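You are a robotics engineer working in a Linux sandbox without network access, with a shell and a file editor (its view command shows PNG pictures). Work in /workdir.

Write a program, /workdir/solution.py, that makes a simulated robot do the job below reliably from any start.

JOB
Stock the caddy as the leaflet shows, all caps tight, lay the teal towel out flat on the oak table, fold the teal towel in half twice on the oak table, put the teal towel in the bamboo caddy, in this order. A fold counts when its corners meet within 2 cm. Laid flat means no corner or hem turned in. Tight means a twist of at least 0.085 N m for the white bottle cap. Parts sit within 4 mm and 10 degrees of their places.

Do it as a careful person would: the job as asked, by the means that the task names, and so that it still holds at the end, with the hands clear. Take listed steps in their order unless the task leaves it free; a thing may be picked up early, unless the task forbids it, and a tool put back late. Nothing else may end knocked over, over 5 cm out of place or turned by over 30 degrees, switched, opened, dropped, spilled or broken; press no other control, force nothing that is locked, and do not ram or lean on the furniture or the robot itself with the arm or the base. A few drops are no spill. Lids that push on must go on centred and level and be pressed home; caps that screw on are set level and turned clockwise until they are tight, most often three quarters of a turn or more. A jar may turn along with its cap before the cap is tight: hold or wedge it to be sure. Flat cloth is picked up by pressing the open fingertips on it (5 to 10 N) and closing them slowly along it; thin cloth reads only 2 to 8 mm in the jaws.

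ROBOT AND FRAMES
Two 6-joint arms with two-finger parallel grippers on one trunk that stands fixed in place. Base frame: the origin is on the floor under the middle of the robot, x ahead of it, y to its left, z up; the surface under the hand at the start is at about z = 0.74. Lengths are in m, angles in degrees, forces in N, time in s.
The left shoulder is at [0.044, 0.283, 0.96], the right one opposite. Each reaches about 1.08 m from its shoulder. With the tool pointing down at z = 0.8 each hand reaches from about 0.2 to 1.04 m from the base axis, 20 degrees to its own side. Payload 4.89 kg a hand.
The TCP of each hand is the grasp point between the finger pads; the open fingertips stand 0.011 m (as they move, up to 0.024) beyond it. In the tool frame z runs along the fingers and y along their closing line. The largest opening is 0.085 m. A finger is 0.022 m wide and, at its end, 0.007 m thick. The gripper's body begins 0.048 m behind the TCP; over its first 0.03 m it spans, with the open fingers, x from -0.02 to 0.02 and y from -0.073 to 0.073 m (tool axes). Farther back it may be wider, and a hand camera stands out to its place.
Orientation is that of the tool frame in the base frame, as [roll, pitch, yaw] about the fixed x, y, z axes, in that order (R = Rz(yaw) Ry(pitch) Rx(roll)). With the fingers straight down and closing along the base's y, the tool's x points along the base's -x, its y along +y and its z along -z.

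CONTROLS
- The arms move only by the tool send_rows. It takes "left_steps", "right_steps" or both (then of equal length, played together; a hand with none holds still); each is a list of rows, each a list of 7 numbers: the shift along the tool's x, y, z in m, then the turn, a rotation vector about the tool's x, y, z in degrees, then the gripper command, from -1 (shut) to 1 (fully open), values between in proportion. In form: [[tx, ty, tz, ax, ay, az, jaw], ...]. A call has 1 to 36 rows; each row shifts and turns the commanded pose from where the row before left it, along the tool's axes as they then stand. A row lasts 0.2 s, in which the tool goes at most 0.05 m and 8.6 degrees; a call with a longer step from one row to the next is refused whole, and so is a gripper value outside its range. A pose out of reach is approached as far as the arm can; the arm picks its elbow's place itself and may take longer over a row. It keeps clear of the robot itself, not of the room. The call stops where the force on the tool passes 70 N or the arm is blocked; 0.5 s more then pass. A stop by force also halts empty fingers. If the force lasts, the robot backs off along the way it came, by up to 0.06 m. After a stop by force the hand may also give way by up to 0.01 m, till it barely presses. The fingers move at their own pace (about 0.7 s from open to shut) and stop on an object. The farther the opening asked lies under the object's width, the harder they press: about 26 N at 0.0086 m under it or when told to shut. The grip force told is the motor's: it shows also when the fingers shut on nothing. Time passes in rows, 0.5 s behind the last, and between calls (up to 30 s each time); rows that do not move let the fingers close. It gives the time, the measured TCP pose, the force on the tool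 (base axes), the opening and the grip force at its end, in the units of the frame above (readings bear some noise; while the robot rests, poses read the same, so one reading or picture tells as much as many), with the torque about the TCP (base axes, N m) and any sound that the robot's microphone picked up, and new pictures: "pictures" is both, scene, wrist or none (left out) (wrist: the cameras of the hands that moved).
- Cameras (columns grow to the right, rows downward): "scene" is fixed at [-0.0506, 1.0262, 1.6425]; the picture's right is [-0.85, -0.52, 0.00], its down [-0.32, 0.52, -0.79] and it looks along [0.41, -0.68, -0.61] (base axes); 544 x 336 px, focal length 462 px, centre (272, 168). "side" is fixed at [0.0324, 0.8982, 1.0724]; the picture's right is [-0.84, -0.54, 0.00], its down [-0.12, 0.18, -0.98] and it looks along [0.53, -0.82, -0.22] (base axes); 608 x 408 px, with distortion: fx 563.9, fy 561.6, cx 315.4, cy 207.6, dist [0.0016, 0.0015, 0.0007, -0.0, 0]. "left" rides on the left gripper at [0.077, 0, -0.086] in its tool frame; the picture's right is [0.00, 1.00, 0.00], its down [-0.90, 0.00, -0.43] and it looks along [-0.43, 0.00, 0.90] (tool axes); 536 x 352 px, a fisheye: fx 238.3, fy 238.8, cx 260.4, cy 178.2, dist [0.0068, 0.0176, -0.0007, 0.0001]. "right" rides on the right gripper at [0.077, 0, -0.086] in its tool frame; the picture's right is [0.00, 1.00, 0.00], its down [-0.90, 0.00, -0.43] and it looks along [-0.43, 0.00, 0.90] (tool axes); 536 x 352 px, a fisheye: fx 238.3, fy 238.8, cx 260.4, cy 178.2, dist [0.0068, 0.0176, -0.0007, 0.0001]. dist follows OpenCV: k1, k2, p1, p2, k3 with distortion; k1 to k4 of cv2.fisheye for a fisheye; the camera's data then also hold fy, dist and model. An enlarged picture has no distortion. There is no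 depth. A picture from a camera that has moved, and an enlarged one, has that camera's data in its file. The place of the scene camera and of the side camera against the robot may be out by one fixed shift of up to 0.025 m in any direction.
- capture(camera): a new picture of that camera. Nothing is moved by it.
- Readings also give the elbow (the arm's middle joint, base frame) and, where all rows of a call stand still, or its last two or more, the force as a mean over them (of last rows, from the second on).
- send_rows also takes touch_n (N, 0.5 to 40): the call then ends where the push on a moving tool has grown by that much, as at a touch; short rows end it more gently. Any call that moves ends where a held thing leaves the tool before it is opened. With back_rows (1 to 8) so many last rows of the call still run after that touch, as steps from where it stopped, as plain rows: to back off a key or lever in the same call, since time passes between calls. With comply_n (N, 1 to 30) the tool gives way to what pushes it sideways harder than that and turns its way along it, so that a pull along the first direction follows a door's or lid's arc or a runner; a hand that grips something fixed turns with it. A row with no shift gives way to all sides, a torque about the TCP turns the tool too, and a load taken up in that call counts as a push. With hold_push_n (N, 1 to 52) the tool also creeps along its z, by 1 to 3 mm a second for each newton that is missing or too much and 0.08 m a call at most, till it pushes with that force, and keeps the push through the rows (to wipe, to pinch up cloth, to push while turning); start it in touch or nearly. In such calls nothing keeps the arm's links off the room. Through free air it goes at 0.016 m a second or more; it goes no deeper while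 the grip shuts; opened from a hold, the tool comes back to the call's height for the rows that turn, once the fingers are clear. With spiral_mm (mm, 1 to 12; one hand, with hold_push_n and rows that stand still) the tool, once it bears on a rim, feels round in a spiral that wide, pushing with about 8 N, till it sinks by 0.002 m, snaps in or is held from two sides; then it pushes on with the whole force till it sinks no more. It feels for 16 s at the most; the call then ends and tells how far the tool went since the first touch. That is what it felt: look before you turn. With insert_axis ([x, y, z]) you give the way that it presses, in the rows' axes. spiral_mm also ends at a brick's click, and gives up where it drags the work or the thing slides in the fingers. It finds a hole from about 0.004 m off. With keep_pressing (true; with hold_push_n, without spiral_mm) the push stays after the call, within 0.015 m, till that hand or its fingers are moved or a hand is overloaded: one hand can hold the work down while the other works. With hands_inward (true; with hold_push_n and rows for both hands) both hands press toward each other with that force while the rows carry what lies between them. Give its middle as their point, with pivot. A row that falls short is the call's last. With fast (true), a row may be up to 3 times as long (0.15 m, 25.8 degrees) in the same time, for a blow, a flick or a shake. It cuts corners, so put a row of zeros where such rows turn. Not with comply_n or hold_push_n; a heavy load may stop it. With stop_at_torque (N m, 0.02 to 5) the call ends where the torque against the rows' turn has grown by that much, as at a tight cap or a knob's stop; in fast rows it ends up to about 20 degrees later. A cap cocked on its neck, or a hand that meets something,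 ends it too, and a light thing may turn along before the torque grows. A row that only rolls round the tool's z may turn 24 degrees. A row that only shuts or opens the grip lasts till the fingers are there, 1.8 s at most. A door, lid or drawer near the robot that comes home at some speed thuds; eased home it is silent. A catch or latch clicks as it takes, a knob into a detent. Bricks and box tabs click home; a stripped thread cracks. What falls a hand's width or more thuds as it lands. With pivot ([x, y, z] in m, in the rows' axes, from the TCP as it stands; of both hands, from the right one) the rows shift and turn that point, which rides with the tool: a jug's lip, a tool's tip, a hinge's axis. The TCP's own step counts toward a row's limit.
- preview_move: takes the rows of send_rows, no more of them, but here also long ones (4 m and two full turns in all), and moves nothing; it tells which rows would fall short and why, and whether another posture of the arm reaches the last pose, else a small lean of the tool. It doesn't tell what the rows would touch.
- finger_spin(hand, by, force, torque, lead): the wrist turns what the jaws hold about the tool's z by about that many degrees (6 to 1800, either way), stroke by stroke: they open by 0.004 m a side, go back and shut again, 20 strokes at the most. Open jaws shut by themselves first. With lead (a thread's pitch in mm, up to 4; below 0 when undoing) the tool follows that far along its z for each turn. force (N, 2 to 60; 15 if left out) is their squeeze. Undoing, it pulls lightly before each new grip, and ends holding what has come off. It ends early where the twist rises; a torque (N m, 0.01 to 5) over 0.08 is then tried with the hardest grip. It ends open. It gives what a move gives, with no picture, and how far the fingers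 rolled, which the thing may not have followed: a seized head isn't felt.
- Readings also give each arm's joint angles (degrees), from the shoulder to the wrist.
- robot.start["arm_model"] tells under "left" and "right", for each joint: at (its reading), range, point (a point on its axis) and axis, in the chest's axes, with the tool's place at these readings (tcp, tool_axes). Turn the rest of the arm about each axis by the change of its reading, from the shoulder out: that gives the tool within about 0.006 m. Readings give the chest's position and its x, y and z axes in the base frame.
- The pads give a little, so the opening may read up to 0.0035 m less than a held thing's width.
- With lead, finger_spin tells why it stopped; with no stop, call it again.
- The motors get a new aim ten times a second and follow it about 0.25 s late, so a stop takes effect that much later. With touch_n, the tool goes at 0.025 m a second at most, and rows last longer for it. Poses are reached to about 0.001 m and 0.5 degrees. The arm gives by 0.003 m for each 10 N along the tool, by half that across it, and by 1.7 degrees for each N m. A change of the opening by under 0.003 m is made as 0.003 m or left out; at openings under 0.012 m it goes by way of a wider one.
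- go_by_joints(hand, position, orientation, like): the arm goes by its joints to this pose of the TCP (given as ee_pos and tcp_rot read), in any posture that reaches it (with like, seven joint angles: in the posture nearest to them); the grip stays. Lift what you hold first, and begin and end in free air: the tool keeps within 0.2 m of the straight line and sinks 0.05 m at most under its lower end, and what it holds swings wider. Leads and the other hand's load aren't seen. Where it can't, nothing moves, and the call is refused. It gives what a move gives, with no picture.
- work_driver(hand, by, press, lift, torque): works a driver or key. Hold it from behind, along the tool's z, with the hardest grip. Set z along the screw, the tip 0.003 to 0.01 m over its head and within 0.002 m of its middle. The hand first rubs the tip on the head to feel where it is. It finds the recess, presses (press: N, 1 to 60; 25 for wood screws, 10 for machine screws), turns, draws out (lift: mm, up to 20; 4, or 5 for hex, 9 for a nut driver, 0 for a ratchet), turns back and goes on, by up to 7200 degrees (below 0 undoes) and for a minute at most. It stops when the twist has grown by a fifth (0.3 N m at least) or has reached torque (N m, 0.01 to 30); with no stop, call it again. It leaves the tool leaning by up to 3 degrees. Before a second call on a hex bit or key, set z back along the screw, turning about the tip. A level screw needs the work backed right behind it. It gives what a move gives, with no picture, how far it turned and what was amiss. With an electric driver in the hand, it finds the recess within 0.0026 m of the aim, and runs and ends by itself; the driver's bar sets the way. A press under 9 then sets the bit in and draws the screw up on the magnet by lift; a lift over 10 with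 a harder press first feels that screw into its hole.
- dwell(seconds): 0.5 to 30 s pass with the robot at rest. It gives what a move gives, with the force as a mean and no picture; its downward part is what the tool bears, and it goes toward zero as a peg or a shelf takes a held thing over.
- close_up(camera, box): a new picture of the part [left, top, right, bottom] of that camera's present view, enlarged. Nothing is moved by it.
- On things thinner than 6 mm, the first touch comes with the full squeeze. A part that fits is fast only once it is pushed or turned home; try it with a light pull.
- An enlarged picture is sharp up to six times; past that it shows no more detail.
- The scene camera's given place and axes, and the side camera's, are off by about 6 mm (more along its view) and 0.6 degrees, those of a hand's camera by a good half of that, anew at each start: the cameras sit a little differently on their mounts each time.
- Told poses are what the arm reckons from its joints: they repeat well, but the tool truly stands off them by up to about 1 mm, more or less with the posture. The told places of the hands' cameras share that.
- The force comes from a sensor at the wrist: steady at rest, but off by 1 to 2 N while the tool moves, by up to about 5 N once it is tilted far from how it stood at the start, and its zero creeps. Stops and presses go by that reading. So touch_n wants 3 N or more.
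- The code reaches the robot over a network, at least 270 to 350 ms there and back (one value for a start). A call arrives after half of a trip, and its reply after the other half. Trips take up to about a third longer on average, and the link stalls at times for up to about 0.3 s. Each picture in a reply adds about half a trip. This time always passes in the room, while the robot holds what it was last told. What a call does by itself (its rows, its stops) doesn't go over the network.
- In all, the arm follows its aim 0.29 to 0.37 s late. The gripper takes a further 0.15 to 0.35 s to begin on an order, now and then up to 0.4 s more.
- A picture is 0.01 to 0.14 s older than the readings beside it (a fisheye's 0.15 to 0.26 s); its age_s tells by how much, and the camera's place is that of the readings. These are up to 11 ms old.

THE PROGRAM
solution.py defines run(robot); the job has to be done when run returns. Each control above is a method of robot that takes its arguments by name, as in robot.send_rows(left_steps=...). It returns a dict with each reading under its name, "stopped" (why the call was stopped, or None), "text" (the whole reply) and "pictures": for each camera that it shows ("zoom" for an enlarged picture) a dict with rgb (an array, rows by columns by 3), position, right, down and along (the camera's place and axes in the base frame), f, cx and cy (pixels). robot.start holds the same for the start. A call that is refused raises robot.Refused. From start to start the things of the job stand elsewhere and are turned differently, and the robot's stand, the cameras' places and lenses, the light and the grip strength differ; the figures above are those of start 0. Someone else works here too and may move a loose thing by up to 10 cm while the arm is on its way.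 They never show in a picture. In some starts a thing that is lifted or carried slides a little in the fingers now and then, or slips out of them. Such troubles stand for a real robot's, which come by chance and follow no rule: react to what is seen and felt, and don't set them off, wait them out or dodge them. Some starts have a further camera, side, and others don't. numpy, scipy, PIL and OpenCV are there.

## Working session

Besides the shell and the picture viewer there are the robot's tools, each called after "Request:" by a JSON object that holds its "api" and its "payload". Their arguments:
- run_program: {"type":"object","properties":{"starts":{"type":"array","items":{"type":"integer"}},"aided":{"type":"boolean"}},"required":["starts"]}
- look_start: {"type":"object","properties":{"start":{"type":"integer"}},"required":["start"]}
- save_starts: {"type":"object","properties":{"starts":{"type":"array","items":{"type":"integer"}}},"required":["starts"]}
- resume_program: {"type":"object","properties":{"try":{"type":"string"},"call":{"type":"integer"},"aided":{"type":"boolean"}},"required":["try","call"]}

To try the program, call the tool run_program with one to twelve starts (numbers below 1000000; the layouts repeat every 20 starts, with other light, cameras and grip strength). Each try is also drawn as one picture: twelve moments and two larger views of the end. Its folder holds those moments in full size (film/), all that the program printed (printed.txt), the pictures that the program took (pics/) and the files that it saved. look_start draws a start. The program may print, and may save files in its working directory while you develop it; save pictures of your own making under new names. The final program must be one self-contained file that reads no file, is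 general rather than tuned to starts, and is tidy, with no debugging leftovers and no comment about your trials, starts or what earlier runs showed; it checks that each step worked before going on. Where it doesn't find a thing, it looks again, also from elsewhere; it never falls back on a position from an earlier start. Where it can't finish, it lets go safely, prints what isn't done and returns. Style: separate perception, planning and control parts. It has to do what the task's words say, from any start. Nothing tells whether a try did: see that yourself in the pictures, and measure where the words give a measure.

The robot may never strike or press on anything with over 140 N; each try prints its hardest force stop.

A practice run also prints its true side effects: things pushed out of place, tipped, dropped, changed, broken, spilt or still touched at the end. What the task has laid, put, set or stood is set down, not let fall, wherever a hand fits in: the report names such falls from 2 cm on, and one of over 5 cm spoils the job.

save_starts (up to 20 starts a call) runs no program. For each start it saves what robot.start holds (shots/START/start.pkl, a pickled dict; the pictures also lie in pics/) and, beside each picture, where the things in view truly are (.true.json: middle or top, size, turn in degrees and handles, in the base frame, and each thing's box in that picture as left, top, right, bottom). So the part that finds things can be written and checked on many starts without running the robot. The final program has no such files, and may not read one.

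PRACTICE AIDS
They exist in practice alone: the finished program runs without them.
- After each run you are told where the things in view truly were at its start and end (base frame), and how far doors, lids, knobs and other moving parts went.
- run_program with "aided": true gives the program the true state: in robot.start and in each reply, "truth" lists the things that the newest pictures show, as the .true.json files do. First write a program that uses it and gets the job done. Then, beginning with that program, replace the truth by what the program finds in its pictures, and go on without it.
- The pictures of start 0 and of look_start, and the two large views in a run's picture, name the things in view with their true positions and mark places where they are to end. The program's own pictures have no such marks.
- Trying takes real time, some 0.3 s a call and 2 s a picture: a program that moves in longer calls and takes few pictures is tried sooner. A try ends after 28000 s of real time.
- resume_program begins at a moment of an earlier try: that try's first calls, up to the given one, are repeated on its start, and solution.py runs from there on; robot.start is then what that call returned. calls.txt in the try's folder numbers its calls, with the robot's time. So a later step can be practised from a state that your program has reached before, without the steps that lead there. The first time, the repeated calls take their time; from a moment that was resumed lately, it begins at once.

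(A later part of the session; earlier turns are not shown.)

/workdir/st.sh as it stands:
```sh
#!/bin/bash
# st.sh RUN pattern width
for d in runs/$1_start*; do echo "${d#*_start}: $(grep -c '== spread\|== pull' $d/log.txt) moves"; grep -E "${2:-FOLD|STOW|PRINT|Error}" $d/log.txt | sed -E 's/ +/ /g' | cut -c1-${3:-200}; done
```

Request:
{"api": "run_program", "payload": {"starts": [20,21,22,23,25,27,29,34], "aided": true}}

```text
start 20: the program ran to its end; ended at 377 s after 173 calls; force stops 0; side effects: none; picture: runs/057_start20/film.png
truly, at the start (base frame, m): micellar water bottle middle [0.655, 0.315, 0.791], turned -21.0 degrees; cotton pad jar middle [0.704, 0.429, 0.773], turned -92.0 degrees; face brush middle [0.652, 0.24, 0.787], turned -131.0 degrees; white bottle cap middle [0.651, 0.1, 0.749], turned -39.0 degrees; bamboo jar lid middle [0.537, 0.36, 0.747], turned -105.0 degrees; brush cover middle [0.341, 0.321, 0.753], turned -180.0 degrees; teal towel middle [0.502, -0.344, 0.758], its own corners [[0.534, -0.282, 0.743], [0.533, -0.4, 0.743], [0.441, -0.49, 0.743], [0.466, -0.247, 0.743]], 40% lying open; oak table top [0.588, 0.03, 0.74], turned -90.0 degrees; bamboo caddy top [0.388, 0.175, 0.75], turned -90.0 degrees; leaflet middle [0.807, 0.152, 0.873], turned -89.0 degrees; dust cover middle [0.553, 0.545, 0.745], turned -90.0 degrees; bamboo caddy middle [0.428, 0.175, 0.756], turned -90.0 degrees; purple colour pan middle [0.473, 0.545, 0.745], turned -90.0 degrees; dust cover middle [0.553, 0.62, 0.745], turned -90.0 degrees; leaflet middle [0.727, 0.71, 0.873], turned -90.0 degrees
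truly, at the end (base frame, m): micellar water bottle middle [0.655, 0.315, 0.791], turned -21.0 degrees; cotton pad jar middle [0.704, 0.429, 0.773], turned -92.0 degrees; face brush middle [0.655, 0.243, 0.752], turned 129.0 degrees; white bottle cap middle [0.651, 0.1, 0.749], turned -39.0 degrees; bamboo jar lid middle [0.537, 0.36, 0.747], turned -105.0 degrees; brush cover middle [0.341, 0.321, 0.753], turned -180.0 degrees; teal towel middle [0.502, -0.344, 0.758], its own corners [[0.534, -0.282, 0.743], [0.533, -0.4, 0.743], [0.441, -0.49, 0.743], [0.466, -0.247, 0.743]], 40% lying open; oak table top [0.588, 0.03, 0.74], turned -90.0 degrees; bamboo caddy top [0.388, 0.175, 0.75], turned -90.0 degrees; hair claw middle [0.468, -0.63, 0.792], turned -20.0 degrees; purple colour pan middle [0.473, 0.545, 0.745], turned -90.0 degrees; orange colour pan middle [0.393, 0.545, 0.745], turned -90.0 degrees; cream pot middle [0.358, -0.64, 0.785], turned -90.0 degrees; dust cover middle [0.553, 0.545, 0.745], turned -90.0 degrees; dust cover middle [0.318, 0.545, 0.745], turned -90.0 degrees; pink colour pan middle [0.473, 0.62, 0.745], turned -90.0 degrees
setback: dropped for the test
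setback: the fingers did not close on the brush
setback: the fingers did not close on the brush
setback: the fingers did not close on the brush
setback: the fingers did not close on the brush
setback: the fingers did not close on the brush
not done: stock the caddy; lay the towel flat, fold it twice and put it in the caddy (the fingers did not close on the brush)

start 21: the program ran to its end; ended at 724 s after 346 calls; force stops 0; side effects: none; picture: runs/057_start21/film.png
truly, at the start (base frame, m): micellar water bottle middle [0.674, 0.394, 0.791], turned 44.0 degrees; cotton pad jar middle [0.508, 0.339, 0.773], turned -162.0 degrees; face brush middle [0.599, 0.128, 0.787], turned 10.0 degrees; white bottle cap middle [0.445, 0.274, 0.749], turned 81.0 degrees; bamboo jar lid middle [0.63, 0.015, 0.747], turned -172.0 degrees; brush cover middle [0.594, 0.261, 0.753], turned -71.0 degrees; teal towel middle [0.587, -0.405, 0.758], its own corners [[0.606, -0.329, 0.743], [0.616, -0.456, 0.743], [0.547, -0.552, 0.77], [0.553, -0.312, 0.743]], 37% lying open; oak table top [0.588, -0.02, 0.74], turned -90.0 degrees; bamboo caddy top [0.367, 0.104, 0.75], turned -86.0 degrees; bamboo caddy middle [0.407, 0.106, 0.756], turned -86.0 degrees; leaflet middle [0.812, 0.083, 0.873], turned -90.0 degrees; dust cover middle [0.553, 0.495, 0.745], turned -90.0 degrees; purple colour pan middle [0.473, 0.495, 0.745], turned -90.0 degrees
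truly, at the end (base frame, m): micellar water bottle middle [0.506, 0.179, 0.801], turned 63.0 degrees; cotton pad jar middle [0.63, 0.135, 0.773], turned 104.0 degrees; face brush middle [0.517, 0.044, 0.797], turned 14.0 degrees; white bottle cap middle [0.445, 0.274, 0.749], turned 81.0 degrees; bamboo jar lid middle [0.561, -0.147, 0.747], turned -68.0 degrees; brush cover middle [0.517, 0.044, 0.839], turned -57.0 degrees; teal towel middle [0.587, -0.405, 0.758], its own corners [[0.606, -0.329, 0.743], [0.616, -0.456, 0.743], [0.547, -0.552, 0.77], [0.553, -0.312, 0.743]], 37% lying open; oak table top [0.588, -0.02, 0.74], turned -90.0 degrees; bamboo caddy top [0.367, 0.104, 0.75], turned -86.0 degrees; purple colour pan middle [0.473, 0.495, 0.745], turned -90.0 degrees; orange colour pan middle [0.393, 0.495, 0.745], turned -90.0 degrees; dust cover middle [0.553, 0.495, 0.745], turned -90.0 degrees; dust cover middle [0.318, 0.495, 0.745], turned -90.0 degrees; hair claw middle [0.468, -0.68, 0.792], turned -20.0 degrees; cream pot middle [0.358, -0.69, 0.785], turned -90.0 degrees; dust cover middle [0.318, 0.57, 0.745], turned -90.0 degrees
setback: dropped for the test
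setback: dropped for the test
setback: a fallen part is out of reach, or hemmed in
setback: the fallen lid cannot be made out
setback: a fallen part is out of reach, or hemmed in
setback: a fallen part is out of reach, or hemmed in
setback: the fingers did not close on the lid
not done: stock the caddy; lay the towel flat, fold it twice and put it in the caddy (the fingers did not close on the lid)

start 22: the program ran to its end; ended at 759 s after 372 calls; force stops 0; side effects: none; picture: runs/057_start22/film.png
truly, at the start (base frame, m): micellar water bottle middle [0.416, 0.35, 0.791], turned 89.0 degrees; cotton pad jar middle [0.379, 0.436, 0.773], turned -20.0 degrees; face brush middle [0.724, 0.352, 0.787], turned -5.0 degrees; white bottle cap middle [0.47, 0.431, 0.749], turned 93.0 degrees; bamboo jar lid middle [0.606, 0.446, 0.747], turned 156.0 degrees; brush cover middle [0.667, 0.223, 0.753], turned -99.0 degrees; teal towel middle [0.608, -0.428, 0.761], its own corners [[0.632, -0.336, 0.743], [0.667, -0.448, 0.743], [0.651, -0.488, 0.754], [0.537, -0.365, 0.743]], 34% lying open; oak table top [0.638, 0.03, 0.74], turned -90.0 degrees; bamboo caddy top [0.438, 0.175, 0.75], turned -90.0 degrees; leaflet middle [0.864, 0.184, 0.873], turned -90.0 degrees; bamboo caddy middle [0.478, 0.175, 0.756], turned -90.0 degrees; dust cover middle [0.603, 0.545, 0.745], turned -90.0 degrees; purple colour pan middle [0.523, 0.545, 0.745], turned -90.0 degrees; dust cover middle [0.603, 0.62, 0.745], turned -90.0 degrees; orange colour pan middle [0.443, 0.545, 0.745], turned -90.0 degrees; pink colour pan middle [0.523, 0.62, 0.745], turned -90.0 degrees
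truly, at the end (base frame, m): micellar water bottle middle [0.582, 0.241, 0.801], turned -87.0 degrees; cotton pad jar middle [0.695, 0.316, 0.773], turned -81.0 degrees; face brush middle [0.583, 0.106, 0.797], turned -7.0 degrees; white bottle cap middle [0.47, 0.431, 0.749], turned 93.0 degrees; bamboo jar lid middle [0.577, 0.394, 0.747], turned -104.0 degrees; brush cover middle [0.583, 0.106, 0.839], turned -129.0 degrees; teal towel middle [0.608, -0.428, 0.761], its own corners [[0.632, -0.336, 0.743], [0.667, -0.448, 0.743], [0.651, -0.488, 0.754], [0.537, -0.365, 0.743]], 34% lying open; oak table top [0.638, 0.03, 0.74], turned -90.0 degrees; bamboo caddy top [0.438, 0.175, 0.75], turned -90.0 degrees; hair claw middle [0.518, -0.63, 0.792], turned -20.0 degrees; cream pot middle [0.408, -0.64, 0.785], turned -90.0 degrees; orange colour pan middle [0.443, 0.545, 0.745], turned -90.0 degrees; purple colour pan middle [0.523, 0.545, 0.745], turned -90.0 degrees; dust cover middle [0.368, 0.545, 0.745], turned -90.0 degrees; red colour pan middle [0.443, 0.62, 0.745], turned -90.0 degrees; dust cover middle [0.603, 0.545, 0.745], turned -90.0 degrees
setback: dropped for the test
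setback: dropped for the test
setback: dropped for the test
setback: the fallen lid cannot be made out
setback: a fallen part is out of reach, or hemmed in
setback: a fallen part is out of reach, or hemmed in
setback: the fingers did not close on the lid
setback: a fallen part is out of reach, or hemmed in
not done: stock the caddy; lay the towel flat, fold it twice and put it in the caddy (a fallen part is out of reach, or hemmed in)

start 23: the program ran to its end; ended at 608 s after 285 calls; force stops 0; side effects: none; picture: runs/057_start23/film.png
truly, at the start (base frame, m): micellar water bottle middle [0.475, 0.453, 0.791], turned 126.0 degrees; cotton pad jar middle [0.624, 0.426, 0.773], turned -106.0 degrees; face brush middle [0.73, 0.29, 0.787], turned -58.0 degrees; white bottle cap middle [0.554, 0.438, 0.749], turned 43.0 degrees; bamboo jar lid middle [0.716, 0.421, 0.747], turned -23.0 degrees; brush cover middle [0.73, 0.145, 0.753], turned -118.0 degrees; teal towel middle [0.629, -0.336, 0.759], its own corners [[0.657, -0.256, 0.743], [0.651, -0.38, 0.743], [0.59, -0.483, 0.765], [0.593, -0.241, 0.743]], 36% lying open; oak table top [0.688, 0.08, 0.74], turned -90.0 degrees; bamboo caddy top [0.488, 0.225, 0.75], turned -90.0 degrees; bamboo caddy middle [0.528, 0.225, 0.756], turned -90.0 degrees; leaflet middle [0.899, 0.211, 0.873], turned -89.0 degrees; dust cover middle [0.653, 0.595, 0.745], turned -90.0 degrees; purple colour pan middle [0.573, 0.595, 0.745], turned -90.0 degrees; orange colour pan middle [0.493, 0.595, 0.745], turned -90.0 degrees; dust cover middle [0.653, 0.67, 0.745], turned -90.0 degrees; pink colour pan middle [0.573, 0.67, 0.745], turned -90.0 degrees
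truly, at the end (base frame, m): micellar water bottle middle [0.633, 0.291, 0.801], turned 33.0 degrees; cotton pad jar middle [0.634, 0.225, 0.783], turned -64.0 degrees; face brush middle [0.634, 0.155, 0.797], turned -59.0 degrees; white bottle cap middle [0.633, 0.291, 0.853], turned -17.0 degrees; bamboo jar lid middle [0.634, 0.225, 0.815], turned -113.0 degrees; brush cover middle [0.634, 0.155, 0.839], turned 154.0 degrees; teal towel middle [0.629, -0.336, 0.759], its own corners [[0.657, -0.256, 0.743], [0.651, -0.38, 0.743], [0.59, -0.483, 0.765], [0.593, -0.241, 0.743]], 36% lying open; oak table top [0.688, 0.08, 0.74], turned -90.0 degrees; bamboo caddy top [0.488, 0.225, 0.75], turned -90.0 degrees; cream pot middle [0.458, -0.59, 0.785], turned -90.0 degrees; hair claw middle [0.568, -0.58, 0.792], turned -20.0 degrees; folded blue shorts middle [0.519, -0.645, 0.764], turned -89.0 degrees; orange colour pan middle [0.493, 0.595, 0.745], turned -90.0 degrees; dust cover middle [0.418, 0.595, 0.745], turned -90.0 degrees; folded purple shorts middle [0.511, -0.648, 0.748], turned -91.0 degrees; bamboo caddy middle [0.528, 0.225, 0.756], turned -90.0 degrees
setback: dropped for the test
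setback: dropped for the test
setback: dropped for the test
not done: stock the caddy; lay the towel flat, fold it twice and put it in the caddy (experiment over)

start 25: the program ran to its end; ended at 373 s after 174 calls; force stops 0; side effects: none; picture: runs/057_start25/film.png
truly, at the start (base frame, m): micellar water bottle middle [0.377, 0.391, 0.791], turned 171.0 degrees; cotton pad jar middle [0.51, 0.424, 0.773], turned -108.0 degrees; face brush middle [0.613, 0.33, 0.787], turned -102.0 degrees; white bottle cap middle [0.5, 0.315, 0.749], turned 42.0 degrees; bamboo jar lid middle [0.664, -0.048, 0.747], turned -80.0 degrees; brush cover middle [0.683, 0.15, 0.753], turned -74.0 degrees; teal towel middle [0.605, -0.447, 0.759], its own corners [[0.627, -0.362, 0.743], [0.642, -0.499, 0.743], [0.638, -0.561, 0.76], [0.57, -0.37, 0.743]], 32% lying open; oak table top [0.638, -0.02, 0.74], turned -90.0 degrees; bamboo caddy top [0.438, 0.125, 0.75], turned -90.0 degrees; bamboo caddy middle [0.478, 0.125, 0.756], turned -90.0 degrees; dust cover middle [0.603, 0.495, 0.745], turned -90.0 degrees; leaflet middle [0.866, 0.135, 0.873], turned -88.0 degrees; purple colour pan middle [0.523, 0.495, 0.745], turned -90.0 degrees; orange colour pan middle [0.443, 0.495, 0.745], turned -90.0 degrees; dust cover middle [0.603, 0.57, 0.745], turned -90.0 degrees; pink colour pan middle [0.523, 0.57, 0.745], turned -90.0 degrees
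truly, at the end (base frame, m): micellar water bottle middle [0.377, 0.391, 0.791], turned 171.0 degrees; cotton pad jar middle [0.51, 0.424, 0.773], turned -108.0 degrees; face brush middle [0.59, 0.105, 0.778], turned -114.0 degrees; white bottle cap middle [0.5, 0.315, 0.749], turned 42.0 degrees; bamboo jar lid middle [0.664, -0.048, 0.747], turned -80.0 degrees; brush cover middle [0.683, 0.15, 0.753], turned -74.0 degrees; teal towel middle [0.605, -0.447, 0.759], its own corners [[0.627, -0.362, 0.743], [0.642, -0.499, 0.743], [0.638, -0.561, 0.76], [0.57, -0.37, 0.743]], 32% lying open; oak table top [0.638, -0.02, 0.74], turned -90.0 degrees; bamboo caddy top [0.438, 0.125, 0.75], turned -90.0 degrees; orange colour pan middle [0.443, 0.495, 0.745], turned -90.0 degrees; purple colour pan middle [0.523, 0.495, 0.745], turned -90.0 degrees; dust cover middle [0.368, 0.495, 0.745], turned -90.0 degrees; red colour pan middle [0.443, 0.57, 0.745], turned -90.0 degrees; pink colour pan middle [0.523, 0.57, 0.745], turned -90.0 degrees; dust cover middle [0.368, 0.57, 0.745], turned -90.0 degrees; dust cover middle [0.603, 0.495, 0.745], turned -90.0 degrees
setback: dropped for the test
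setback: the fingers did not close on the brush
setback: the fingers did not close on the brush
setback: the fingers did not close on the brush
setback: the fingers did not close on the brush
setback: the fingers did not close on the brush
not done: stock the caddy; lay the towel flat, fold it twice and put it in the caddy (the fingers did not close on the brush)

start 27: the program ran to its end; ended at 720 s after 347 calls; force stops 0; side effects: none; picture: runs/057_start27/film.png
truly, at the start (base frame, m): micellar water bottle middle [0.408, 0.305, 0.791], turned -96.0 degrees; cotton pad jar middle [0.523, 0.337, 0.773], turned 180.0 degrees; face brush middle [0.493, -0.061, 0.787], turned -169.0 degrees; white bottle cap middle [0.627, 0.257, 0.749], turned 180.0 degrees; bamboo jar lid middle [0.311, 0.314, 0.747], turned -150.0 degrees; brush cover middle [0.482, 0.412, 0.753], turned 77.0 degrees; teal towel middle [0.58, -0.429, 0.758], its own corners [[0.595, -0.346, 0.743], [0.63, -0.472, 0.742], [0.569, -0.591, 0.758], [0.541, -0.359, 0.743]], 39% lying open; oak table top [0.588, -0.02, 0.74], turned -90.0 degrees; bamboo caddy top [0.388, 0.125, 0.75], turned -90.0 degrees; leaflet middle [0.78, 0.205, 0.873], turned -95.0 degrees; bamboo caddy middle [0.428, 0.125, 0.756], turned -90.0 degrees; dust cover middle [0.553, 0.495, 0.745], turned -90.0 degrees; purple colour pan middle [0.473, 0.495, 0.745], turned -90.0 degrees
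truly, at the end (base frame, m): micellar water bottle middle [0.531, 0.19, 0.801], turned 100.0 degrees; cotton pad jar middle [0.533, 0.125, 0.783], turned -90.0 degrees; face brush middle [0.533, 0.055, 0.797], turned -169.0 degrees; white bottle cap middle [0.531, 0.19, 0.853], turned -177.0 degrees; bamboo jar lid middle [0.533, 0.125, 0.815], turned 175.0 degrees; brush cover middle [0.533, 0.055, 0.839], turned 76.0 degrees; teal towel middle [0.58, -0.429, 0.758], its own corners [[0.595, -0.346, 0.743], [0.63, -0.472, 0.742], [0.569, -0.591, 0.758], [0.541, -0.359, 0.743]], 39% lying open; oak table top [0.588, -0.02, 0.74], turned -90.0 degrees; bamboo caddy top [0.388, 0.125, 0.75], turned -90.0 degrees; purple colour pan middle [0.473, 0.495, 0.745], turned -90.0 degrees; orange colour pan middle [0.393, 0.495, 0.745], turned -90.0 degrees; dust cover middle [0.553, 0.495, 0.745], turned -90.0 degrees; pink colour pan middle [0.473, 0.57, 0.745], turned -90.0 degrees; dust cover middle [0.318, 0.495, 0.745], turned -90.0 degrees; red colour pan middle [0.393, 0.57, 0.745], turned -90.0 degrees; hair claw middle [0.468, -0.68, 0.792], turned -20.0 degrees
setback: dropped for the test
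setback: dropped for the test
setback: dropped for the test
not done: stock the caddy; lay the towel flat, fold it twice and put it in the caddy (experiment over)

start 29: the program ran to its end; ended at 923 s after 429 calls; force stops 0; side effects: none; picture: runs/057_start29/film.png
truly, at the start (base frame, m): micellar water bottle middle [0.326, 0.535, 0.791], turned 147.0 degrees; cotton pad jar middle [0.565, 0.067, 0.773], turned 163.0 degrees; face brush middle [0.491, 0.446, 0.787], turned 22.0 degrees; white bottle cap middle [0.411, 0.519, 0.749], turned 2.0 degrees; bamboo jar lid middle [0.531, 0.554, 0.747], turned 61.0 degrees; brush cover middle [0.615, 0.331, 0.753], turned -70.0 degrees; teal towel middle [0.531, -0.326, 0.76], its own corners [[0.543, -0.241, 0.743], [0.578, -0.367, 0.742], [0.569, -0.405, 0.782], [0.444, -0.23, 0.743]], 34% lying open; oak table top [0.588, 0.13, 0.74], turned -90.0 degrees; bamboo caddy top [0.388, 0.275, 0.75], turned -90.0 degrees; bamboo caddy middle [0.428, 0.275, 0.756], turned -90.0 degrees; leaflet middle [0.82, 0.349, 0.873], turned -90.0 degrees; dust cover middle [0.553, 0.645, 0.745], turned -90.0 degrees; purple colour pan middle [0.473, 0.645, 0.745], turned -90.0 degrees; orange colour pan middle [0.393, 0.645, 0.745], turned -90.0 degrees
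truly, at the end (base frame, m): micellar water bottle middle [0.532, 0.341, 0.801], turned 57.0 degrees; cotton pad jar middle [0.65, 0.284, 0.773], turned -102.0 degrees; face brush middle [0.534, 0.205, 0.797], turned 27.0 degrees; white bottle cap middle [0.411, 0.519, 0.749], turned 2.0 degrees; bamboo jar lid middle [0.51, 0.475, 0.747], turned 50.0 degrees; brush cover middle [0.534, 0.205, 0.839], turned -108.0 degrees; teal towel middle [0.531, -0.326, 0.76], its own corners [[0.543, -0.241, 0.743], [0.578, -0.367, 0.742], [0.569, -0.405, 0.782], [0.444, -0.23, 0.743]], 34% lying open; oak table top [0.588, 0.13, 0.74], turned -90.0 degrees; bamboo caddy top [0.388, 0.275, 0.75], turned -90.0 degrees; hair claw middle [0.468, -0.53, 0.792], turned -20.0 degrees; cream pot middle [0.358, -0.54, 0.785], turned -90.0 degrees; folded blue shorts middle [0.419, -0.595, 0.764], turned -89.0 degrees; folded purple shorts middle [0.411, -0.598, 0.748], turned -91.0 degrees; bamboo caddy middle [0.428, 0.275, 0.756], turned -90.0 degrees; yellow dish middle [0.623, -0.52, 0.751], turned -90.0 degrees; purple colour pan middle [0.473, 0.645, 0.745], turned -90.0 degrees
setback: dropped for the test
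setback: dropped for the test
setback: dropped for the test
setback: the fallen lid cannot be made out
setback: a fallen part is out of reach, or hemmed in
setback: a fallen part is out of reach, or hemmed in
setback: the fingers did not close on the lid
setback: the fingers did not close on the lid
not done: stock the caddy; lay the towel flat, fold it twice and put it in the caddy (the fingers did not close on the lid)

start 34: the program ran to its end; ended at 382 s after 174 calls; force stops 0; side effects: none; picture: runs/057_start34/film.png
truly, at the start (base frame, m): micellar water bottle middle [0.379, 0.349, 0.791], turned 95.0 degrees; cotton pad jar middle [0.282, 0.269, 0.773], turned 152.0 degrees; face brush middle [0.611, 0.207, 0.787], turned -147.0 degrees; white bottle cap middle [0.292, 0.395, 0.749], turned 94.0 degrees; bamboo jar lid middle [0.508, 0.289, 0.747], turned 109.0 degrees; brush cover middle [0.609, 0.079, 0.753], turned -39.0 degrees; teal towel middle [0.465, -0.381, 0.759], its own corners [[0.485, -0.31, 0.743], [0.504, -0.431, 0.743], [0.42, -0.526, 0.744], [0.418, -0.266, 0.743]], 38% lying open; oak table top [0.538, -0.02, 0.74], turned -90.0 degrees; bamboo caddy top [0.431, 0.007, 0.75], turned 16.0 degrees; leaflet middle [0.767, 0.12, 0.873], turned -90.0 degrees; bamboo caddy middle [0.42, 0.046, 0.756], turned 16.0 degrees; yellow dish middle [0.573, -0.67, 0.751], turned -90.0 degrees; pink shorts middle [0.752, -0.709, 0.776], its own corners (two of the hem, then the upper outer ends) [[0.706, -0.699, 0.744], [0.715, -0.829, 0.744], [0.82, -0.828, 0.748], [0.845, -0.679, 0.745]], the middle of its top edge [0.772, -0.785, 0.744], 18% lying open; dust cover middle [0.503, 0.495, 0.745], turned -90.0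 degrees; laundry basket middle [0.758, -0.73, 0.782], turned -90.0 degrees
truly, at the end (base frame, m): micellar water bottle middle [0.379, 0.349, 0.791], turned 95.0 degrees; cotton pad jar middle [0.282, 0.269, 0.773], turned 152.0 degrees; face brush middle [0.563, 0.191, 0.752], turned -84.0 degrees; white bottle cap middle [0.292, 0.395, 0.749], turned 94.0 degrees; bamboo jar lid middle [0.508, 0.289, 0.747], turned 109.0 degrees; brush cover middle [0.609, 0.079, 0.753], turned -39.0 degrees; teal towel middle [0.465, -0.381, 0.759], its own corners [[0.485, -0.31, 0.743], [0.504, -0.431, 0.743], [0.42, -0.526, 0.744], [0.418, -0.266, 0.743]], 38% lying open; oak table top [0.538, -0.02, 0.74], turned -90.0 degrees; bamboo caddy top [0.431, 0.007, 0.75], turned 16.0 degrees; purple colour pan middle [0.423, 0.495, 0.745], turned -90.0 degrees; dust cover middle [0.503, 0.495, 0.745], turned -90.0 degrees; orange colour pan middle [0.343, 0.495, 0.745], turned -90.0 degrees; pink colour pan middle [0.423, 0.57, 0.745], turned -90.0 degrees; dust cover middle [0.503, 0.57, 0.745], turned -90.0 degrees; hair claw middle [0.418, -0.68, 0.792], turned -20.0 degrees; dust cover middle [0.268, 0.495, 0.745], turned -90.0 degrees
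setback: dropped for the test
setback: the fingers did not close on the brush
setback: the fingers did not close on the brush
setback: the fingers did not close on the brush
setback: the fingers did not close on the brush
setback: the fingers did not close on the brush
not done: stock the caddy; lay the towel flat, fold it twice and put it in the caddy (the fingers did not close on the brush)
```

```bash
cd /workdir; ./st.sh 057 'DROP|LIE|RIGHTING|SETDOWN|RETRIEVED|PRINT|Error' 150; sed -n 1,140p src/a_head.py
```

```text
20: 0 moves
DROP brush share 0.49 True
PRINT setback: dropped for the test
 LIE brush 4 guess [-12,-4,2] err [-2,-1,2] tilt 90/89 m 1.13 [0.63 0.198 0.752] az 28
 RIGHTING 7 [(28, 0, 90), (28, -15, 90), (28, 15, 90), (-152, 15, -90)]
PRINT setback: the fingers did not close on the brush
 LIE brush 4 guess [-11,-4,2] err [-1,0,2] tilt 90/89 m 1.14 [0.63 0.197 0.752] az 28
 RIGHTING 7 [(28, 0, 90), (28, -15, 90), (28, 15, 90), (-152, 15, -90)]
PRINT setback: the fingers did not close on the brush
 LIE brush 4 guess [-11,-3,2] err [-1,0,2] tilt 90/89 m 1.14 [0.63 0.197 0.752] az 28
 RIGHTING 7 [(28, 0, 90), (28, -15, 90), (28, 15, 90), (-152, 15, -90)]
PRINT setback: the fingers did not close on the brush
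 LIE brush 4 guess [-19,-13,1] err [-1,-1,1] tilt 90/89 m 1.14 [0.655 0.243 0.752] az 39
 RIGHTING 6 [(39, -15, 90), (-141, 15, -90), (39, 0, 90), (-141, 30, -90)]
PRINT setback: the fingers did not close on the brush
 LIE brush 4 guess [-21,-14,1] err [-2,-1,2] tilt 90/89 m 1.14 [0.656 0.243 0.752] az 39
 RIGHTING 6 [(39, -15, 90), (-141, 15, -90), (39, 0, 90), (-141, 30, -90)]
PRINT setback: the fingers did not close on the brush
PRINT not done: stock the caddy; lay the towel flat, fold it twice and put it in the caddy (the fingers did not close on the brush)
21: 0 moves
DROP bottle share 0.53 False
PRINT setback: dropped for the test
 LIE bottle 4 guess [3,-8,5] err [1,0,0] tilt 90/90 m 0.98 [0.55 0.333 0.761] az 119
 RIGHTING 12 [(119, 45, 0), (-61, 0, -90), (119, 0, 90), (-61, -15, -90)]
 SETDOWN [ 0.545 -0.145 0.74 ] [(-8, -40), (8, -40), (-22, -40), (22, -40)]
 LIE bottle 4 guess [6,-2,0] err [0,0,0] tilt 0/0 m 0.62 [ 0.539 -0.143 0.791] az -27
 RETRIEVED bottle [ 0.5387 -0.1427 0.74 ] (array([ 0.539, -0.143, 0.791]), 0)
DROP lid share 0.50 False
PRINT setback: dropped for the test
 LIE lid 4 guess [-22,2,20] err [0,0,-5] tilt 151/180 m 0.70 [0.653 0.053 0.747] az 1
 RIGHTING 1 [(1, 0, 180)]
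 SETDOWN [ 0.56 -0.15 0.74] [(-112, 29), (-128, 29), (-142, 29), (53, 29)]
 LIE lid 4 guess [-1,-3,0] err [0,1,-6] tilt 21/180 m 0.71 [ 0.561 -0.147 0.747] az -172
 RIGHTING 0 []
PRINT setback: a fallen part is out of reach, or hemmed in
 LIE lid 3 guess [-15,-158,0] err [1,-172,6] tilt 93/180 m 0.48 [ 0.561 -0.147 0.747] az 54
 LIE lid 4 guess [-49,261,68] err [-50,261,56] tilt 1/180 m 0.72 [ 0.561 -0.147 0.747] az -149
 RIGHTING 55 [(-45, 0, 0), (45, 0, 0), (-60, 0, 0), (60, 0, 0)]
 SETDOWN [0.63 0.135 0.74 ] [(-52, 0), (53, 0), (-128, 0), (128, 0)]
 LIE lid 4 guess [69,282,0] err [56,311,-8] tilt 85/180 m 0.42 [ 0.561 -0.147 0.747] az -29
PRINT setback: the fallen lid cannot be made out
 LIE lid 4 guess [-68,258,50] err [-43,273,44] tilt 54/180 m 0.53 [ 0.561 -0.147 0.747] az 33
 RIGHTING 0 []
PRINT setback: a fallen part is out of reach, or hemmed in
 LIE lid 4 guess [-115,148,32] err [-118,154,20] tilt 90/180 m 0.47 [ 0.561 -0.147 0.747] az -76
 LIE lid 4 guess [-49,261,68] err [-57,274,44] tilt 68/180 m 0.51 [ 0.561 -0.147 0.747] az 165
 RIGHTING 0 []
PRINT setback: a fallen part is out of reach, or hemmed in
 LIE lid 4 guess [-148,186,0] err [-119,175,-4] tilt 44/180 m 0.46 [ 0.561 -0.147 0.747] az 132
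 LIE lid 4 guess [-49,261,68] err [-52,257,27] tilt 46/180 m 0.52 [ 0.561 -0.147 0.747] az -132
 RIGHTING 2 [(48, 0, 0), (-132, 0, 0)]
PRINT setback: the fingers did not close on the lid
PRINT not done: stock the caddy; lay the towel flat, fold it twice and put it in the caddy (the fingers did not close on the lid)
22: 0 moves
DROP jar share 0.44 True
PRINT setback: dropped for the test
 LIE jar 4 guess [-1,1,0] err [-1,0,2] tilt 0/0 m 0.79 [0.462 0.343 0.773] az -107
 RETRIEVED jar [0.4613 0.3435 0.74 ] (array([0.462, 0.343, 0.773]), 0)
DROP bottle share 0.59 False
PRINT setback: dropped for the test
 LIE bottle 4 guess [0,1,-16] err [-1,0,1] tilt 0/0 m 0.60 [0.552 0.257 0.823] az 151
 RIGHTING 126 [(0, 0, 0), (-15, 0, 0), (15, 0, 0), (-30, 0, 0)]
 SETDOWN [0.55 0.355 0.74 ] [(-8, 0), (8, 0), (-22, 0), (22, 0)]
 LIE bottle 4 guess [-1,0,0] err [0,1,1] tilt 0/0 m 0.59 [0.551 0.355 0.791] az -133
 RETRIEVED bottle [0.5509 0.356 0.74 ] (array([0.551, 0.355, 0.791]), 0)
DROP lid share 0.57 False
PRINT setback: dropped for the test
 LIE lid 4 guess [-20,-63,0] err [-18,-52,-2] tilt 90/180 m 0.34 [0.577 0.394 0.747] az -8
 LIE lid 4 guess [6,-218,68] err [5,-218,56] tilt 0/180 m 0.70 [0.577 0.394 0.747] az 8
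 RIGHTING 50 [(-60, 0, 0), (-45, 0, 0), (-75, 0, 0), (45, 0, 0)]
 SETDOWN [0.695 0.315 0.74 ] [(-8, 0), (-22, 0), (-38, 0), (-52, 0)]
 LIE lid 4 guess [118,-79,0] err [127,-66,26] tilt 56/180 m 0.43 [0.577 0.394 0.747] az -138
PRINT setback: the fallen lid cannot be made out
 LIE lid 4 guess [-20,-62,0] err [-19,-51,1] tilt 91/180 m 0.33 [0.577 0.394 0.747] az 144
 LIE lid 4 guess [6,-218,68] err [20,-212,32] tilt 128/180 m 0.51 [0.577 0.394 0.747] az -179
 RIGHTING 0 []
PRINT setback: a fallen part is out of reach, or hemmed in
 LIE lid 4 guess [-18,-200,50] err [-3,-206,38] tilt 70/180 m 0.50 [0.577 0.394 0.747] az 160
 RIGHTING 0 []
PRINT setback: a fallen part is out of reach, or hemmed in
 LIE lid 4 guess [-162,-157,10] err [-156,-125,17] tilt 59/180 m 0.45 [0.577 0.394 0.747] az 91
 LIE lid 4 guess [6,-218,68] err [9,-212,33] tilt 180/180 m 0.52 [0.577 0.394 0.747] az 126
 RIGHTING 24 [(60, 0, 180), (45, 0, 180), (-75, 0, 180), (75, 0, 180)]
PRINT setback: the fingers did not close on the lid
 LIE lid 4 guess [-30,-57,0] err [-26,-48,-3] tilt 90/180 m 0.35 [0.577 0.394 0.747] az 157
 LIE lid 4 guess [6,-218,68] err [15,-206,43] tilt 58/180 m 0.51 [0.577 0.394 0.747] az 11
 RIGHTING 0 []
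PRINT setback: a fallen part is out of reach, or hemmed in
PRINT not done: stock the caddy; lay the towel flat, fold it twice and put it in the caddy (a fallen part is out of reach, or hemmed in)
23: 0 moves
DROP jar share 0.51 True
PRINT setback: dropped for the test
 LIE jar 4 guess [0,-1,0] err [1,-1,1] tilt 0/0 m 0.76 [0.613 0.368 0.773] az 57
 RETRIEVED jar [0.6134 0.3671 0.74 ] (array([0.613, 0.368, 0.773]), 0)
DROP cover share 0.53 True
PRINT setback: dropped for the test
 LIE cover 4 guess [-3,1,-1] err [0,0,0] tilt 179/180 m 0.74 [0.773 0.193 0.753] az 93
 RIGHTING 27 [(-135, 45, 90), (-120, 45, 90), (0, 0, 180), (-15, 0, 180)]
 SETDOWN [ 0.675 -0.025 0.74 ] [(68, -40), (-112, -40), (-98, -40), (53, -40)]
 LIE cover 4 guess [-1,2,1] err [0,0,1] tilt 90/90 m 0.86 [ 0.676 -0.027 0.753] az 69
 RIGHTING 12 [(69, 45, 0), (69, 0, 90), (-111, 0, -90), (69, -15, 90)]
 SETDOWN [ 0.675 -0.025 0.74 ] [(22, -40), (38, -40), (53, -40), (68, -40)]
 LIE cover 4 guess [1,1,0] err [0,0,0] tilt 0/0 m 0.93 [ 0.674 -0.026 0.753] az -58
 RETRIEVED cover [ 0.6737 -0.0258 0.74 ] (array([ 0.674, -0.026, 0.753]), 0)
DROP cap share 0.38 False
PRINT setback: dropped for the test
 LIE cap 4 guess [-1,-1,0] err [0,0,1] tilt 1/0 m 1.05 [0.605 0.378 0.749] az -47
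 RETRIEVED cap [0.6045 0.3781 0.74 ] (array([0.605, 0.378, 0.749]), 0)
PRINT not done: stock the caddy; lay the towel flat, fold it twice and put it in the caddy (experiment over)
25: 0 moves
DROP brush share 0.66 False
PRINT setback: dropped for the test
 LIE brush 4 guess [-1,11,-9] err [0,1,1] tilt 68/68 m 1.10 [0.592 0.105 0.778] az -91
 RIGHTING 6 [(89, 0, -90), (-91, 0, 90), (89, -15, -90), (89, 15, -90)]
PRINT setback: the fingers did not close on the brush
 LIE brush 4 guess [-1,11,-9] err [-1,1,1] tilt 68/68 m 1.10 [0.592 0.105 0.778] az -90
 RIGHTING 6 [(90, 0, -90), (-90, 0, 90), (90, -15, -90), (90, 15, -90)]
PRINT setback: the fingers did not close on the brush
 LIE brush 4 guess [-1,11,-9] err [-1,1,1] tilt 68/68 m 1.11 [0.591 0.105 0.778] az -91
 RIGHTING 6 [(89, 0, -90), (-91, 0, 90), (89, -15, -90), (89, 15, -90)]
PRINT setback: the fingers did not close on the brush
 LIE brush 4 guess [0,11,-9] err [0,1,1] tilt 69/68 m 1.11 [0.59 0.105 0.778] az -91
 RIGHTING 6 [(89, 0, -90), (-91, 0, 90), (89, -15, -90), (89, 15, -90)]
PRINT setback: the fingers did not close on the brush
 LIE brush 4 guess [-1,11,-10] err [-1,1,1] tilt 69/68 m 1.11 [0.591 0.105 0.778] az -91
 RIGHTING 6 [(89, 0, -90), (-91, 0, 90), (89, -15, -90), (89, 15, -90)]
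PRINT setback: the fingers did not close on the brush
PRINT not done: stock the caddy; lay the towel flat, fold it twice and put it in the caddy (the fingers did not close on the brush)
27: 0 moves
DROP bottle share 0.73 False
PRINT setback: dropped for the test
 LIE bottle 4 guess [4,-2,-14] err [0,0,0] tilt 0/0 m 0.56 [0.492 0.226 0.823] az -89
 RIGHTING 126 [(0, 0, 0), (-15, 0, 0), (15, 0, 0), (-30, 0, 0)]
 SETDOWN [0.49 0.305 0.74 ] [(-8, 0), (8, 0), (-22, 0), (22, 0)]
 LIE bottle 4 guess [0,0,0] err [0,0,0] tilt 1/0 m 0.56 [0.49 0.305 0.791] az 2
 RETRIEVED bottle [0.4892 0.3049 0.74 ] (array([0.49 , 0.305, 0.791]), 0)
DROP lid share 0.59 True
PRINT setback: dropped for the test
 LIE lid 4 guess [-11,1,40] err [-12,-3,0] tilt 86/90 m 0.57 [0.442 0.059 0.779] az 10
 RIGHTING 3 [(10, 0, 90), (10, -15, 90), (10, 15, 90)]
 SETDOWN [ 0.43 -0.14 0.74] [(-8, 4), (8, 4), (-22, 4), (22, 4)]
 LIE lid 4 guess [-11,3,0] err [0,0,0] tilt 90/90 m 0.61 [ 0.441 -0.143 0.769] az -5
 RIGHTING 6 [(-5, 45, 0), (-5, 0, 90), (-5, -15, 90), (-5, 15, 90)]
 SETDOWN [ 0.44 -0.145 0.74 ] [(8, -40), (22, -40), (38, -40), (53, -40)]
 LIE lid 4 guess [0,-1,0] err [0,0,0] tilt 1/0 m 0.71 [ 0.44 -0.144 0.747] az 110
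 RETRIEVED lid [ 0.4398 -0.1442 0.74 ] (array([ 0.44 , -0.144, 0.747]), 0)
DROP cap share 0.79 False
PRINT setback: dropped for the test
 LIE cap 4 guess [3,0,-7] err [0,0,2] tilt 179/180 m 1.03 [0.635 0.186 0.749] az 166
 RIGHTING 42 [(90, 45, 90), (30, 0, 180), (-45, 0, 180), (-75, -15, 180)]
 SETDOWN [ 0.585 -0.125 0.74 ] [(8, -40), (-98, -40), (-112, -40), (68, -40)]
 LIE cap 4 guess [1,-6,0] err [-1,0,2] tilt 92/89 m 0.95 [ 0.584 -0.119 0.752] az 12
 RIGHTING 6 [(12, 45, 0), (12, 0, 90), (12, -15, 90), (12, 15, 90)]
 SETDOWN [ 0.585 -0.125 0.74 ] [(8, -40), (22, -40), (38, -40), (53, -40)]
 LIE cap 4 guess [3,0,0] err [0,-1,2] tilt 1/0 m 1.08 [ 0.582 -0.125 0.749] az -25
 RETRIEVED cap [ 0.5815 -0.1255 0.74 ] (array([ 0.582, -0.125, 0.749]), 0)
PRINT not done: stock the caddy; lay the towel flat, fold it twice and put it in the caddy (experiment over)
29: 0 moves
DROP brush share 0.42 True
PRINT setback: dropped for the test
 LIE brush 4 guess [-11,4,-9] err [-1,1,1] tilt 73/73 m 1.09 [0.557 0.329 0.782] az -19
 RIGHTING 10 [(-19, 30, 0), (161, -30, 0), (-19, 0, 90), (161, 0, -90)]
 SETDOWN [0.4 0.025 0.74 ] [(-8, -40), (8, -40), (-22, -40), (22, -40)]
 LIE brush 4 guess [1,1,0] err [0,1,-1] tilt 0/0 m 0.73 [0.399 0.024 0.787] az -19
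 RETRIEVED brush [0.3988 0.0249 0.74 ] (array([0.399, 0.024, 0.787]), 0)
DROP jar share 0.74 True
PRINT setback: dropped for the test
 LIE jar 4 guess [7,2,0] err [0,0,0] tilt 89/90 m 0.86 [0.551 0.507 0.768] az -167
 RIGHTING 6 [(13, 0, -90), (13, -15, -90), (13, 15, -90), (13, -30, -90)]
 SETDOWN [0.635 0.025 0.74 ] [(38, -1), (53, -1), (68, -1), (82, -1)]
 LIE jar 4 guess [-1,0,0] err [0,0,1] tilt 89/90 m 0.88 [0.636 0.025 0.768] az -142
 RIGHTING 11 [(-142, 45, 0), (38, 0, -90), (-142, 0, 90), (38, -15, -90)]
 SETDOWN [0.635 0.025 0.74 ] [(8, -40), (22, -40), (38, -40), (53, -40)]
 LIE jar 4 guess [1,0,0] err [0,0,0] tilt 0/0 m 0.77 [0.634 0.025 0.773] az -34
 RETRIEVED jar [0.634 0.0253 0.74 ] (array([0.634, 0.025, 0.773]), 0)
DROP lid share 0.58 False
PRINT setback: dropped for the test
 LIE lid 4 guess [-113,-66,0] err [-131,-96,-16] tilt 90/180 m 0.46 [0.51 0.475 0.747] az 90
 LIE lid 4 guess [23,-199,68] err [23,-199,55] tilt 0/180 m 0.71 [0.51 0.475 0.747] az -45
 RIGHTING 50 [(45, 0, 0), (60, 0, 0), (75, 0, 0), (-45, 0, 0)]
 SETDOWN [0.65 0.285 0.74 ] [(53, 0), (68, 0), (-82, 0), (98, 0)]
 LIE lid 4 guess [140,-190,0] err [149,-182,30] tilt 53/180 m 0.45 [0.51 0.475 0.747] az -141
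PRINT setback: the fallen lid cannot be made out
 LIE lid 4 guess [90,-182,20] err [80,-187,8] tilt 179/180 m 0.44 [0.51 0.475 0.747] az -118
 LIE lid 4 guess [23,-199,68] err [16,-192,37] tilt 62/180 m 0.51 [0.51 0.475 0.747] az 158
 RIGHTING 0 []
PRINT setback: a fallen part is out of reach, or hemmed in
 LIE lid 4 guess [-23,-51,50] err [-20,-64,64] tilt 59/180 m 0.41 [0.51 0.475 0.747] az -89
 LIE lid 4 guess [23,-199,68] err [16,-192,36] tilt 119/180 m 0.51 [0.51 0.475 0.747] az -23
 RIGHTING 0 []
PRINT setback: a fallen part is out of reach, or hemmed in
 LIE lid 4 guess [-144,-134,0] err [-128,-110,-1] tilt 85/180 m 0.44 [0.51 0.475 0.747] az -97
 LIE lid 4 guess [23,-199,68] err [21,-202,30] tilt 56/180 m 0.52 [0.51 0.475 0.747] az -133
 RIGHTING 2 [(47, 0, -90), (-133, 0, 90)]
PRINT setback: the fingers did not close on the lid
 LIE lid 4 guess [-23,-50,50] err [-31,-74,46] tilt 58/180 m 0.42 [0.51 0.475 0.747] az -90
 LIE lid 4 guess [23,-199,68] err [20,-203,28] tilt 138/180 m 0.53 [0.51 0.475 0.747] az 45
 RIGHTING 2 [(45, 0, 90), (-135, 0, -90)]
PRINT setback: the fingers did not close on the lid
PRINT not done: stock the caddy; lay the towel flat, fold it twice and put it in the caddy (the fingers did not close on the lid)
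34: 0 moves
DROP brush share 0.64 True
PRINT setback: dropped for the test
 LIE brush 4 guess [-9,-1,0] err [-1,0,2] tilt 90/89 m 1.11 [0.563 0.189 0.752] az 10
 RIGHTING 4 [(10, 0, 90), (10, -15, 90), (10, 15, 90), (10, -30, 90)]
PRINT setback: the fingers did not close on the brush
 LIE brush 4 guess [-10,-1,0] err [-1,0,2] tilt 90/89 m 1.10 [0.563 0.189 0.752] az 9
 RIGHTING 4 [(9, 0, 90), (9, -15, 90), (9, 15, 90), (9, -30, 90)]
PRINT setback: the fingers did not close on the brush
 LIE brush 4 guess [-9,-2,0] err [0,0,2] tilt 90/89 m 1.11 [0.563 0.19 0.752] az 9
 RIGHTING 4 [(9, 0, 90), (9, -15, 90), (9, 15, 90), (9, -30, 90)]
PRINT setback: the fingers did not close on the brush
 LIE brush 4 guess [-9,0,0] err [-1,0,2] tilt 89/89 m 1.10 [0.563 0.19 0.752] az 9
 RIGHTING 4 [(9, 0, 90), (9, -15, 90), (9, 15, 90), (9, -30, 90)]
PRINT setback: the fingers did not close on the brush
 LIE brush 4 guess [-9,-1,0] err [0,0,2] tilt 90/89 m 1.11 [0.563 0.191 0.752] az 9
 RIGHTING 4 [(9, 0, 90), (9, -15, 90), (9, 15, 90), (9, -30, 90)]
PRINT setback: the fingers did not close on the brush
PRINT not done: stock the caddy; lay the towel flat, fold it twice and put it in the caddy (the fingers did not close on the brush)
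"""Stock the caddy, then flatten the teal towel, fold it twice and lay it in the caddy's tray.

The file has five parts: what is known about the things, perception, planning, control, and the
job's steps, which tie the others together. Lengths are in m, angles in degrees, forces in N.
"""
import itertools
from dataclasses import dataclass, field

import cv2
import numpy as np
from scipy import ndimage
from scipy.spatial.transform import Rotation

# ======================================================================================
# The things of the job
# ======================================================================================

TABLE_Z = 0.74
CADDY_TOP_Z = TABLE_Z + 0.032
CADDY_FLOOR_Z = TABLE_Z + 0.010
TOWEL_SIDE = 0.30

# Rectangles (middle, half sizes) in the caddy's frame, whose x runs from the tray to the pockets.
CADDY_BODY = ((0.0, 0.0), (0.145, 0.105))
TRAY = ((-0.040, 0.0), (0.097, 0.097))
POCKETS = {
    "brush": ((0.105, -0.070), (0.0132, 0.0132)),
    "jar": ((0.105, 0.0), (0.0302, 0.0302)),
    "bottle": ((0.105, 0.066), (0.0232, 0.0232)),
}


@dataclass(frozen=True)
class Part:
    """A solid of revolution that stands on its foot."""
    name: str
    profile: tuple       # (radius, height) from the foot to the top
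    rims: tuple          # which points of the profile are sharp rims
    face: int            # which of them bounds the face that shows from above
    tint: tuple          # that face's log(G/R) and log(B/G)
    flank: tuple         # the tint of its side, and the height up to which it has that tint
    grip_height: float   # of the grasp point over the foot
    grip_width: float

    @property
    def tinted(self):
        """Whether its flanks stand out from wood by their colour."""
        return self.name in ("brush", "bottle", "cover")

    @property
    def height(self):
        return self.profile[-1][1]

    @property
    def radius(self):
        return max(radius for radius, _ in self.profile)


WHITE, PINK, GREEN = (-0.03, -0.05), (-0.37, 0.0), (0.10, -0.15)
BLUE, ROSE, BAMBOO = (0.25, 0.08), (-0.48, 0.13), (-0.21, -0.35)

BRUSH = Part("brush", ((0.011, 0.0), (0.011, 0.045), (0.0095, 0.060), (0.013, 0.077), (0.0108, 0.077),
                       (0.0108, 0.092), (0.008, 0.094)), (0, 3, 4, 5), 5, (-0.05, -0.07), (PINK, 0.077), 0.060, 0.025)
JAR = Part("jar", ((0.028, 0.0), (0.028, 0.059), (0.0255, 0.059), (0.0255, 0.0655), (0.0233, 0.0665)),
           (0, 1, 3, 4), 4, WHITE, (GREEN, 0.066), 0.055, 0.056)
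BOTTLE = Part("bottle", ((0.021, 0.0), (0.021, 0.079), (0.009, 0.091), (0.009, 0.102)),
              (0, 1, 2, 3), 1, BLUE, (BLUE, 0.102), 0.068, 0.042)
COVER = Part("cover", ((0.014, 0.0), (0.0138, 0.025), (0.011, 0.027)), (0, 1), 1, ROSE, (ROSE, 0.027), 0.030, 0.028)
LID = Part("lid", ((0.029, 0.0), (0.0288, 0.014)), (0, 1), 1, BAMBOO, (BAMBOO, 0.014), 0.0225, 0.058)
CAP = Part("cap", ((0.0125, 0.0), (0.0125, 0.018)), (0, 1), 1, WHITE, (WHITE, 0.018), 0.0265, 0.025)

BODIES = (BRUSH, JAR, BOTTLE)
CLOSURES = (COVER, LID, CAP)
# The body that each closure goes on, and the height of its foot over that body's when it is home.
SEATS = {COVER: (BRUSH, 0.075), LID: (JAR, 0.058), CAP: (BOTTLE, 0.090)}
CAP_TWIST = 0.15      # N m at the wrist: a margin over the 0.085 that counts as tight


class Setback(Exception):
    """A step did not go as it should."""


# ======================================================================================
# Geometry
# ======================================================================================

def vec(*items):
    return np.hstack(items).astype(float)


def unit(v):
    return v / (np.linalg.norm(v, axis=-1, keepdims=True) + 1e-12)


def dist(a, b):
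    return np.linalg.norm(np.subtract(a, b), axis=-1)


def cross2(a, b):
    return a[..., 0] * b[..., 1] - a[..., 1] * b[..., 0]


def left_of(d):
    return np.stack([-d[..., 1], d[..., 0]], -1)


def heading(degrees):
    return np.stack([np.cos(np.radians(degrees)), np.sin(np.radians(degrees))], -1)


def bearing(d):
    return np.degrees(np.arctan2(d[..., 1], d[..., 0]))


def wrap(degrees, period=360):
    return (degrees + period / 2) % period - period / 2


def at_height(xy, z):
    xy = np.asarray(xy, float)
    return np.concatenate([xy[..., :2], np.full(xy.shape[:-1] + (1,), float(z))], -1)


def turn(axis, degrees):
    return Rotation.from_rotvec(np.multiply(axis, degrees), degrees=True).as_matrix()


def downward(yaw=0.0, pitch=0.0):
    """Tool axes with the fingers down; at yaw 0 they close along y, with the camera nearest the robot."""
    return turn((0, 0, 1), yaw) @ turn((0, 1, 0), pitch) @ np.diag([-1.0, 1.0, -1.0])


def leaned(direction, degrees):
    """The turn that tips the top of the tool toward this direction."""
    return turn(vec(left_of(direction), 0), degrees)


def yaw_of(axes):
    return wrap(bearing(axes[:2, 1]) - 90)
```

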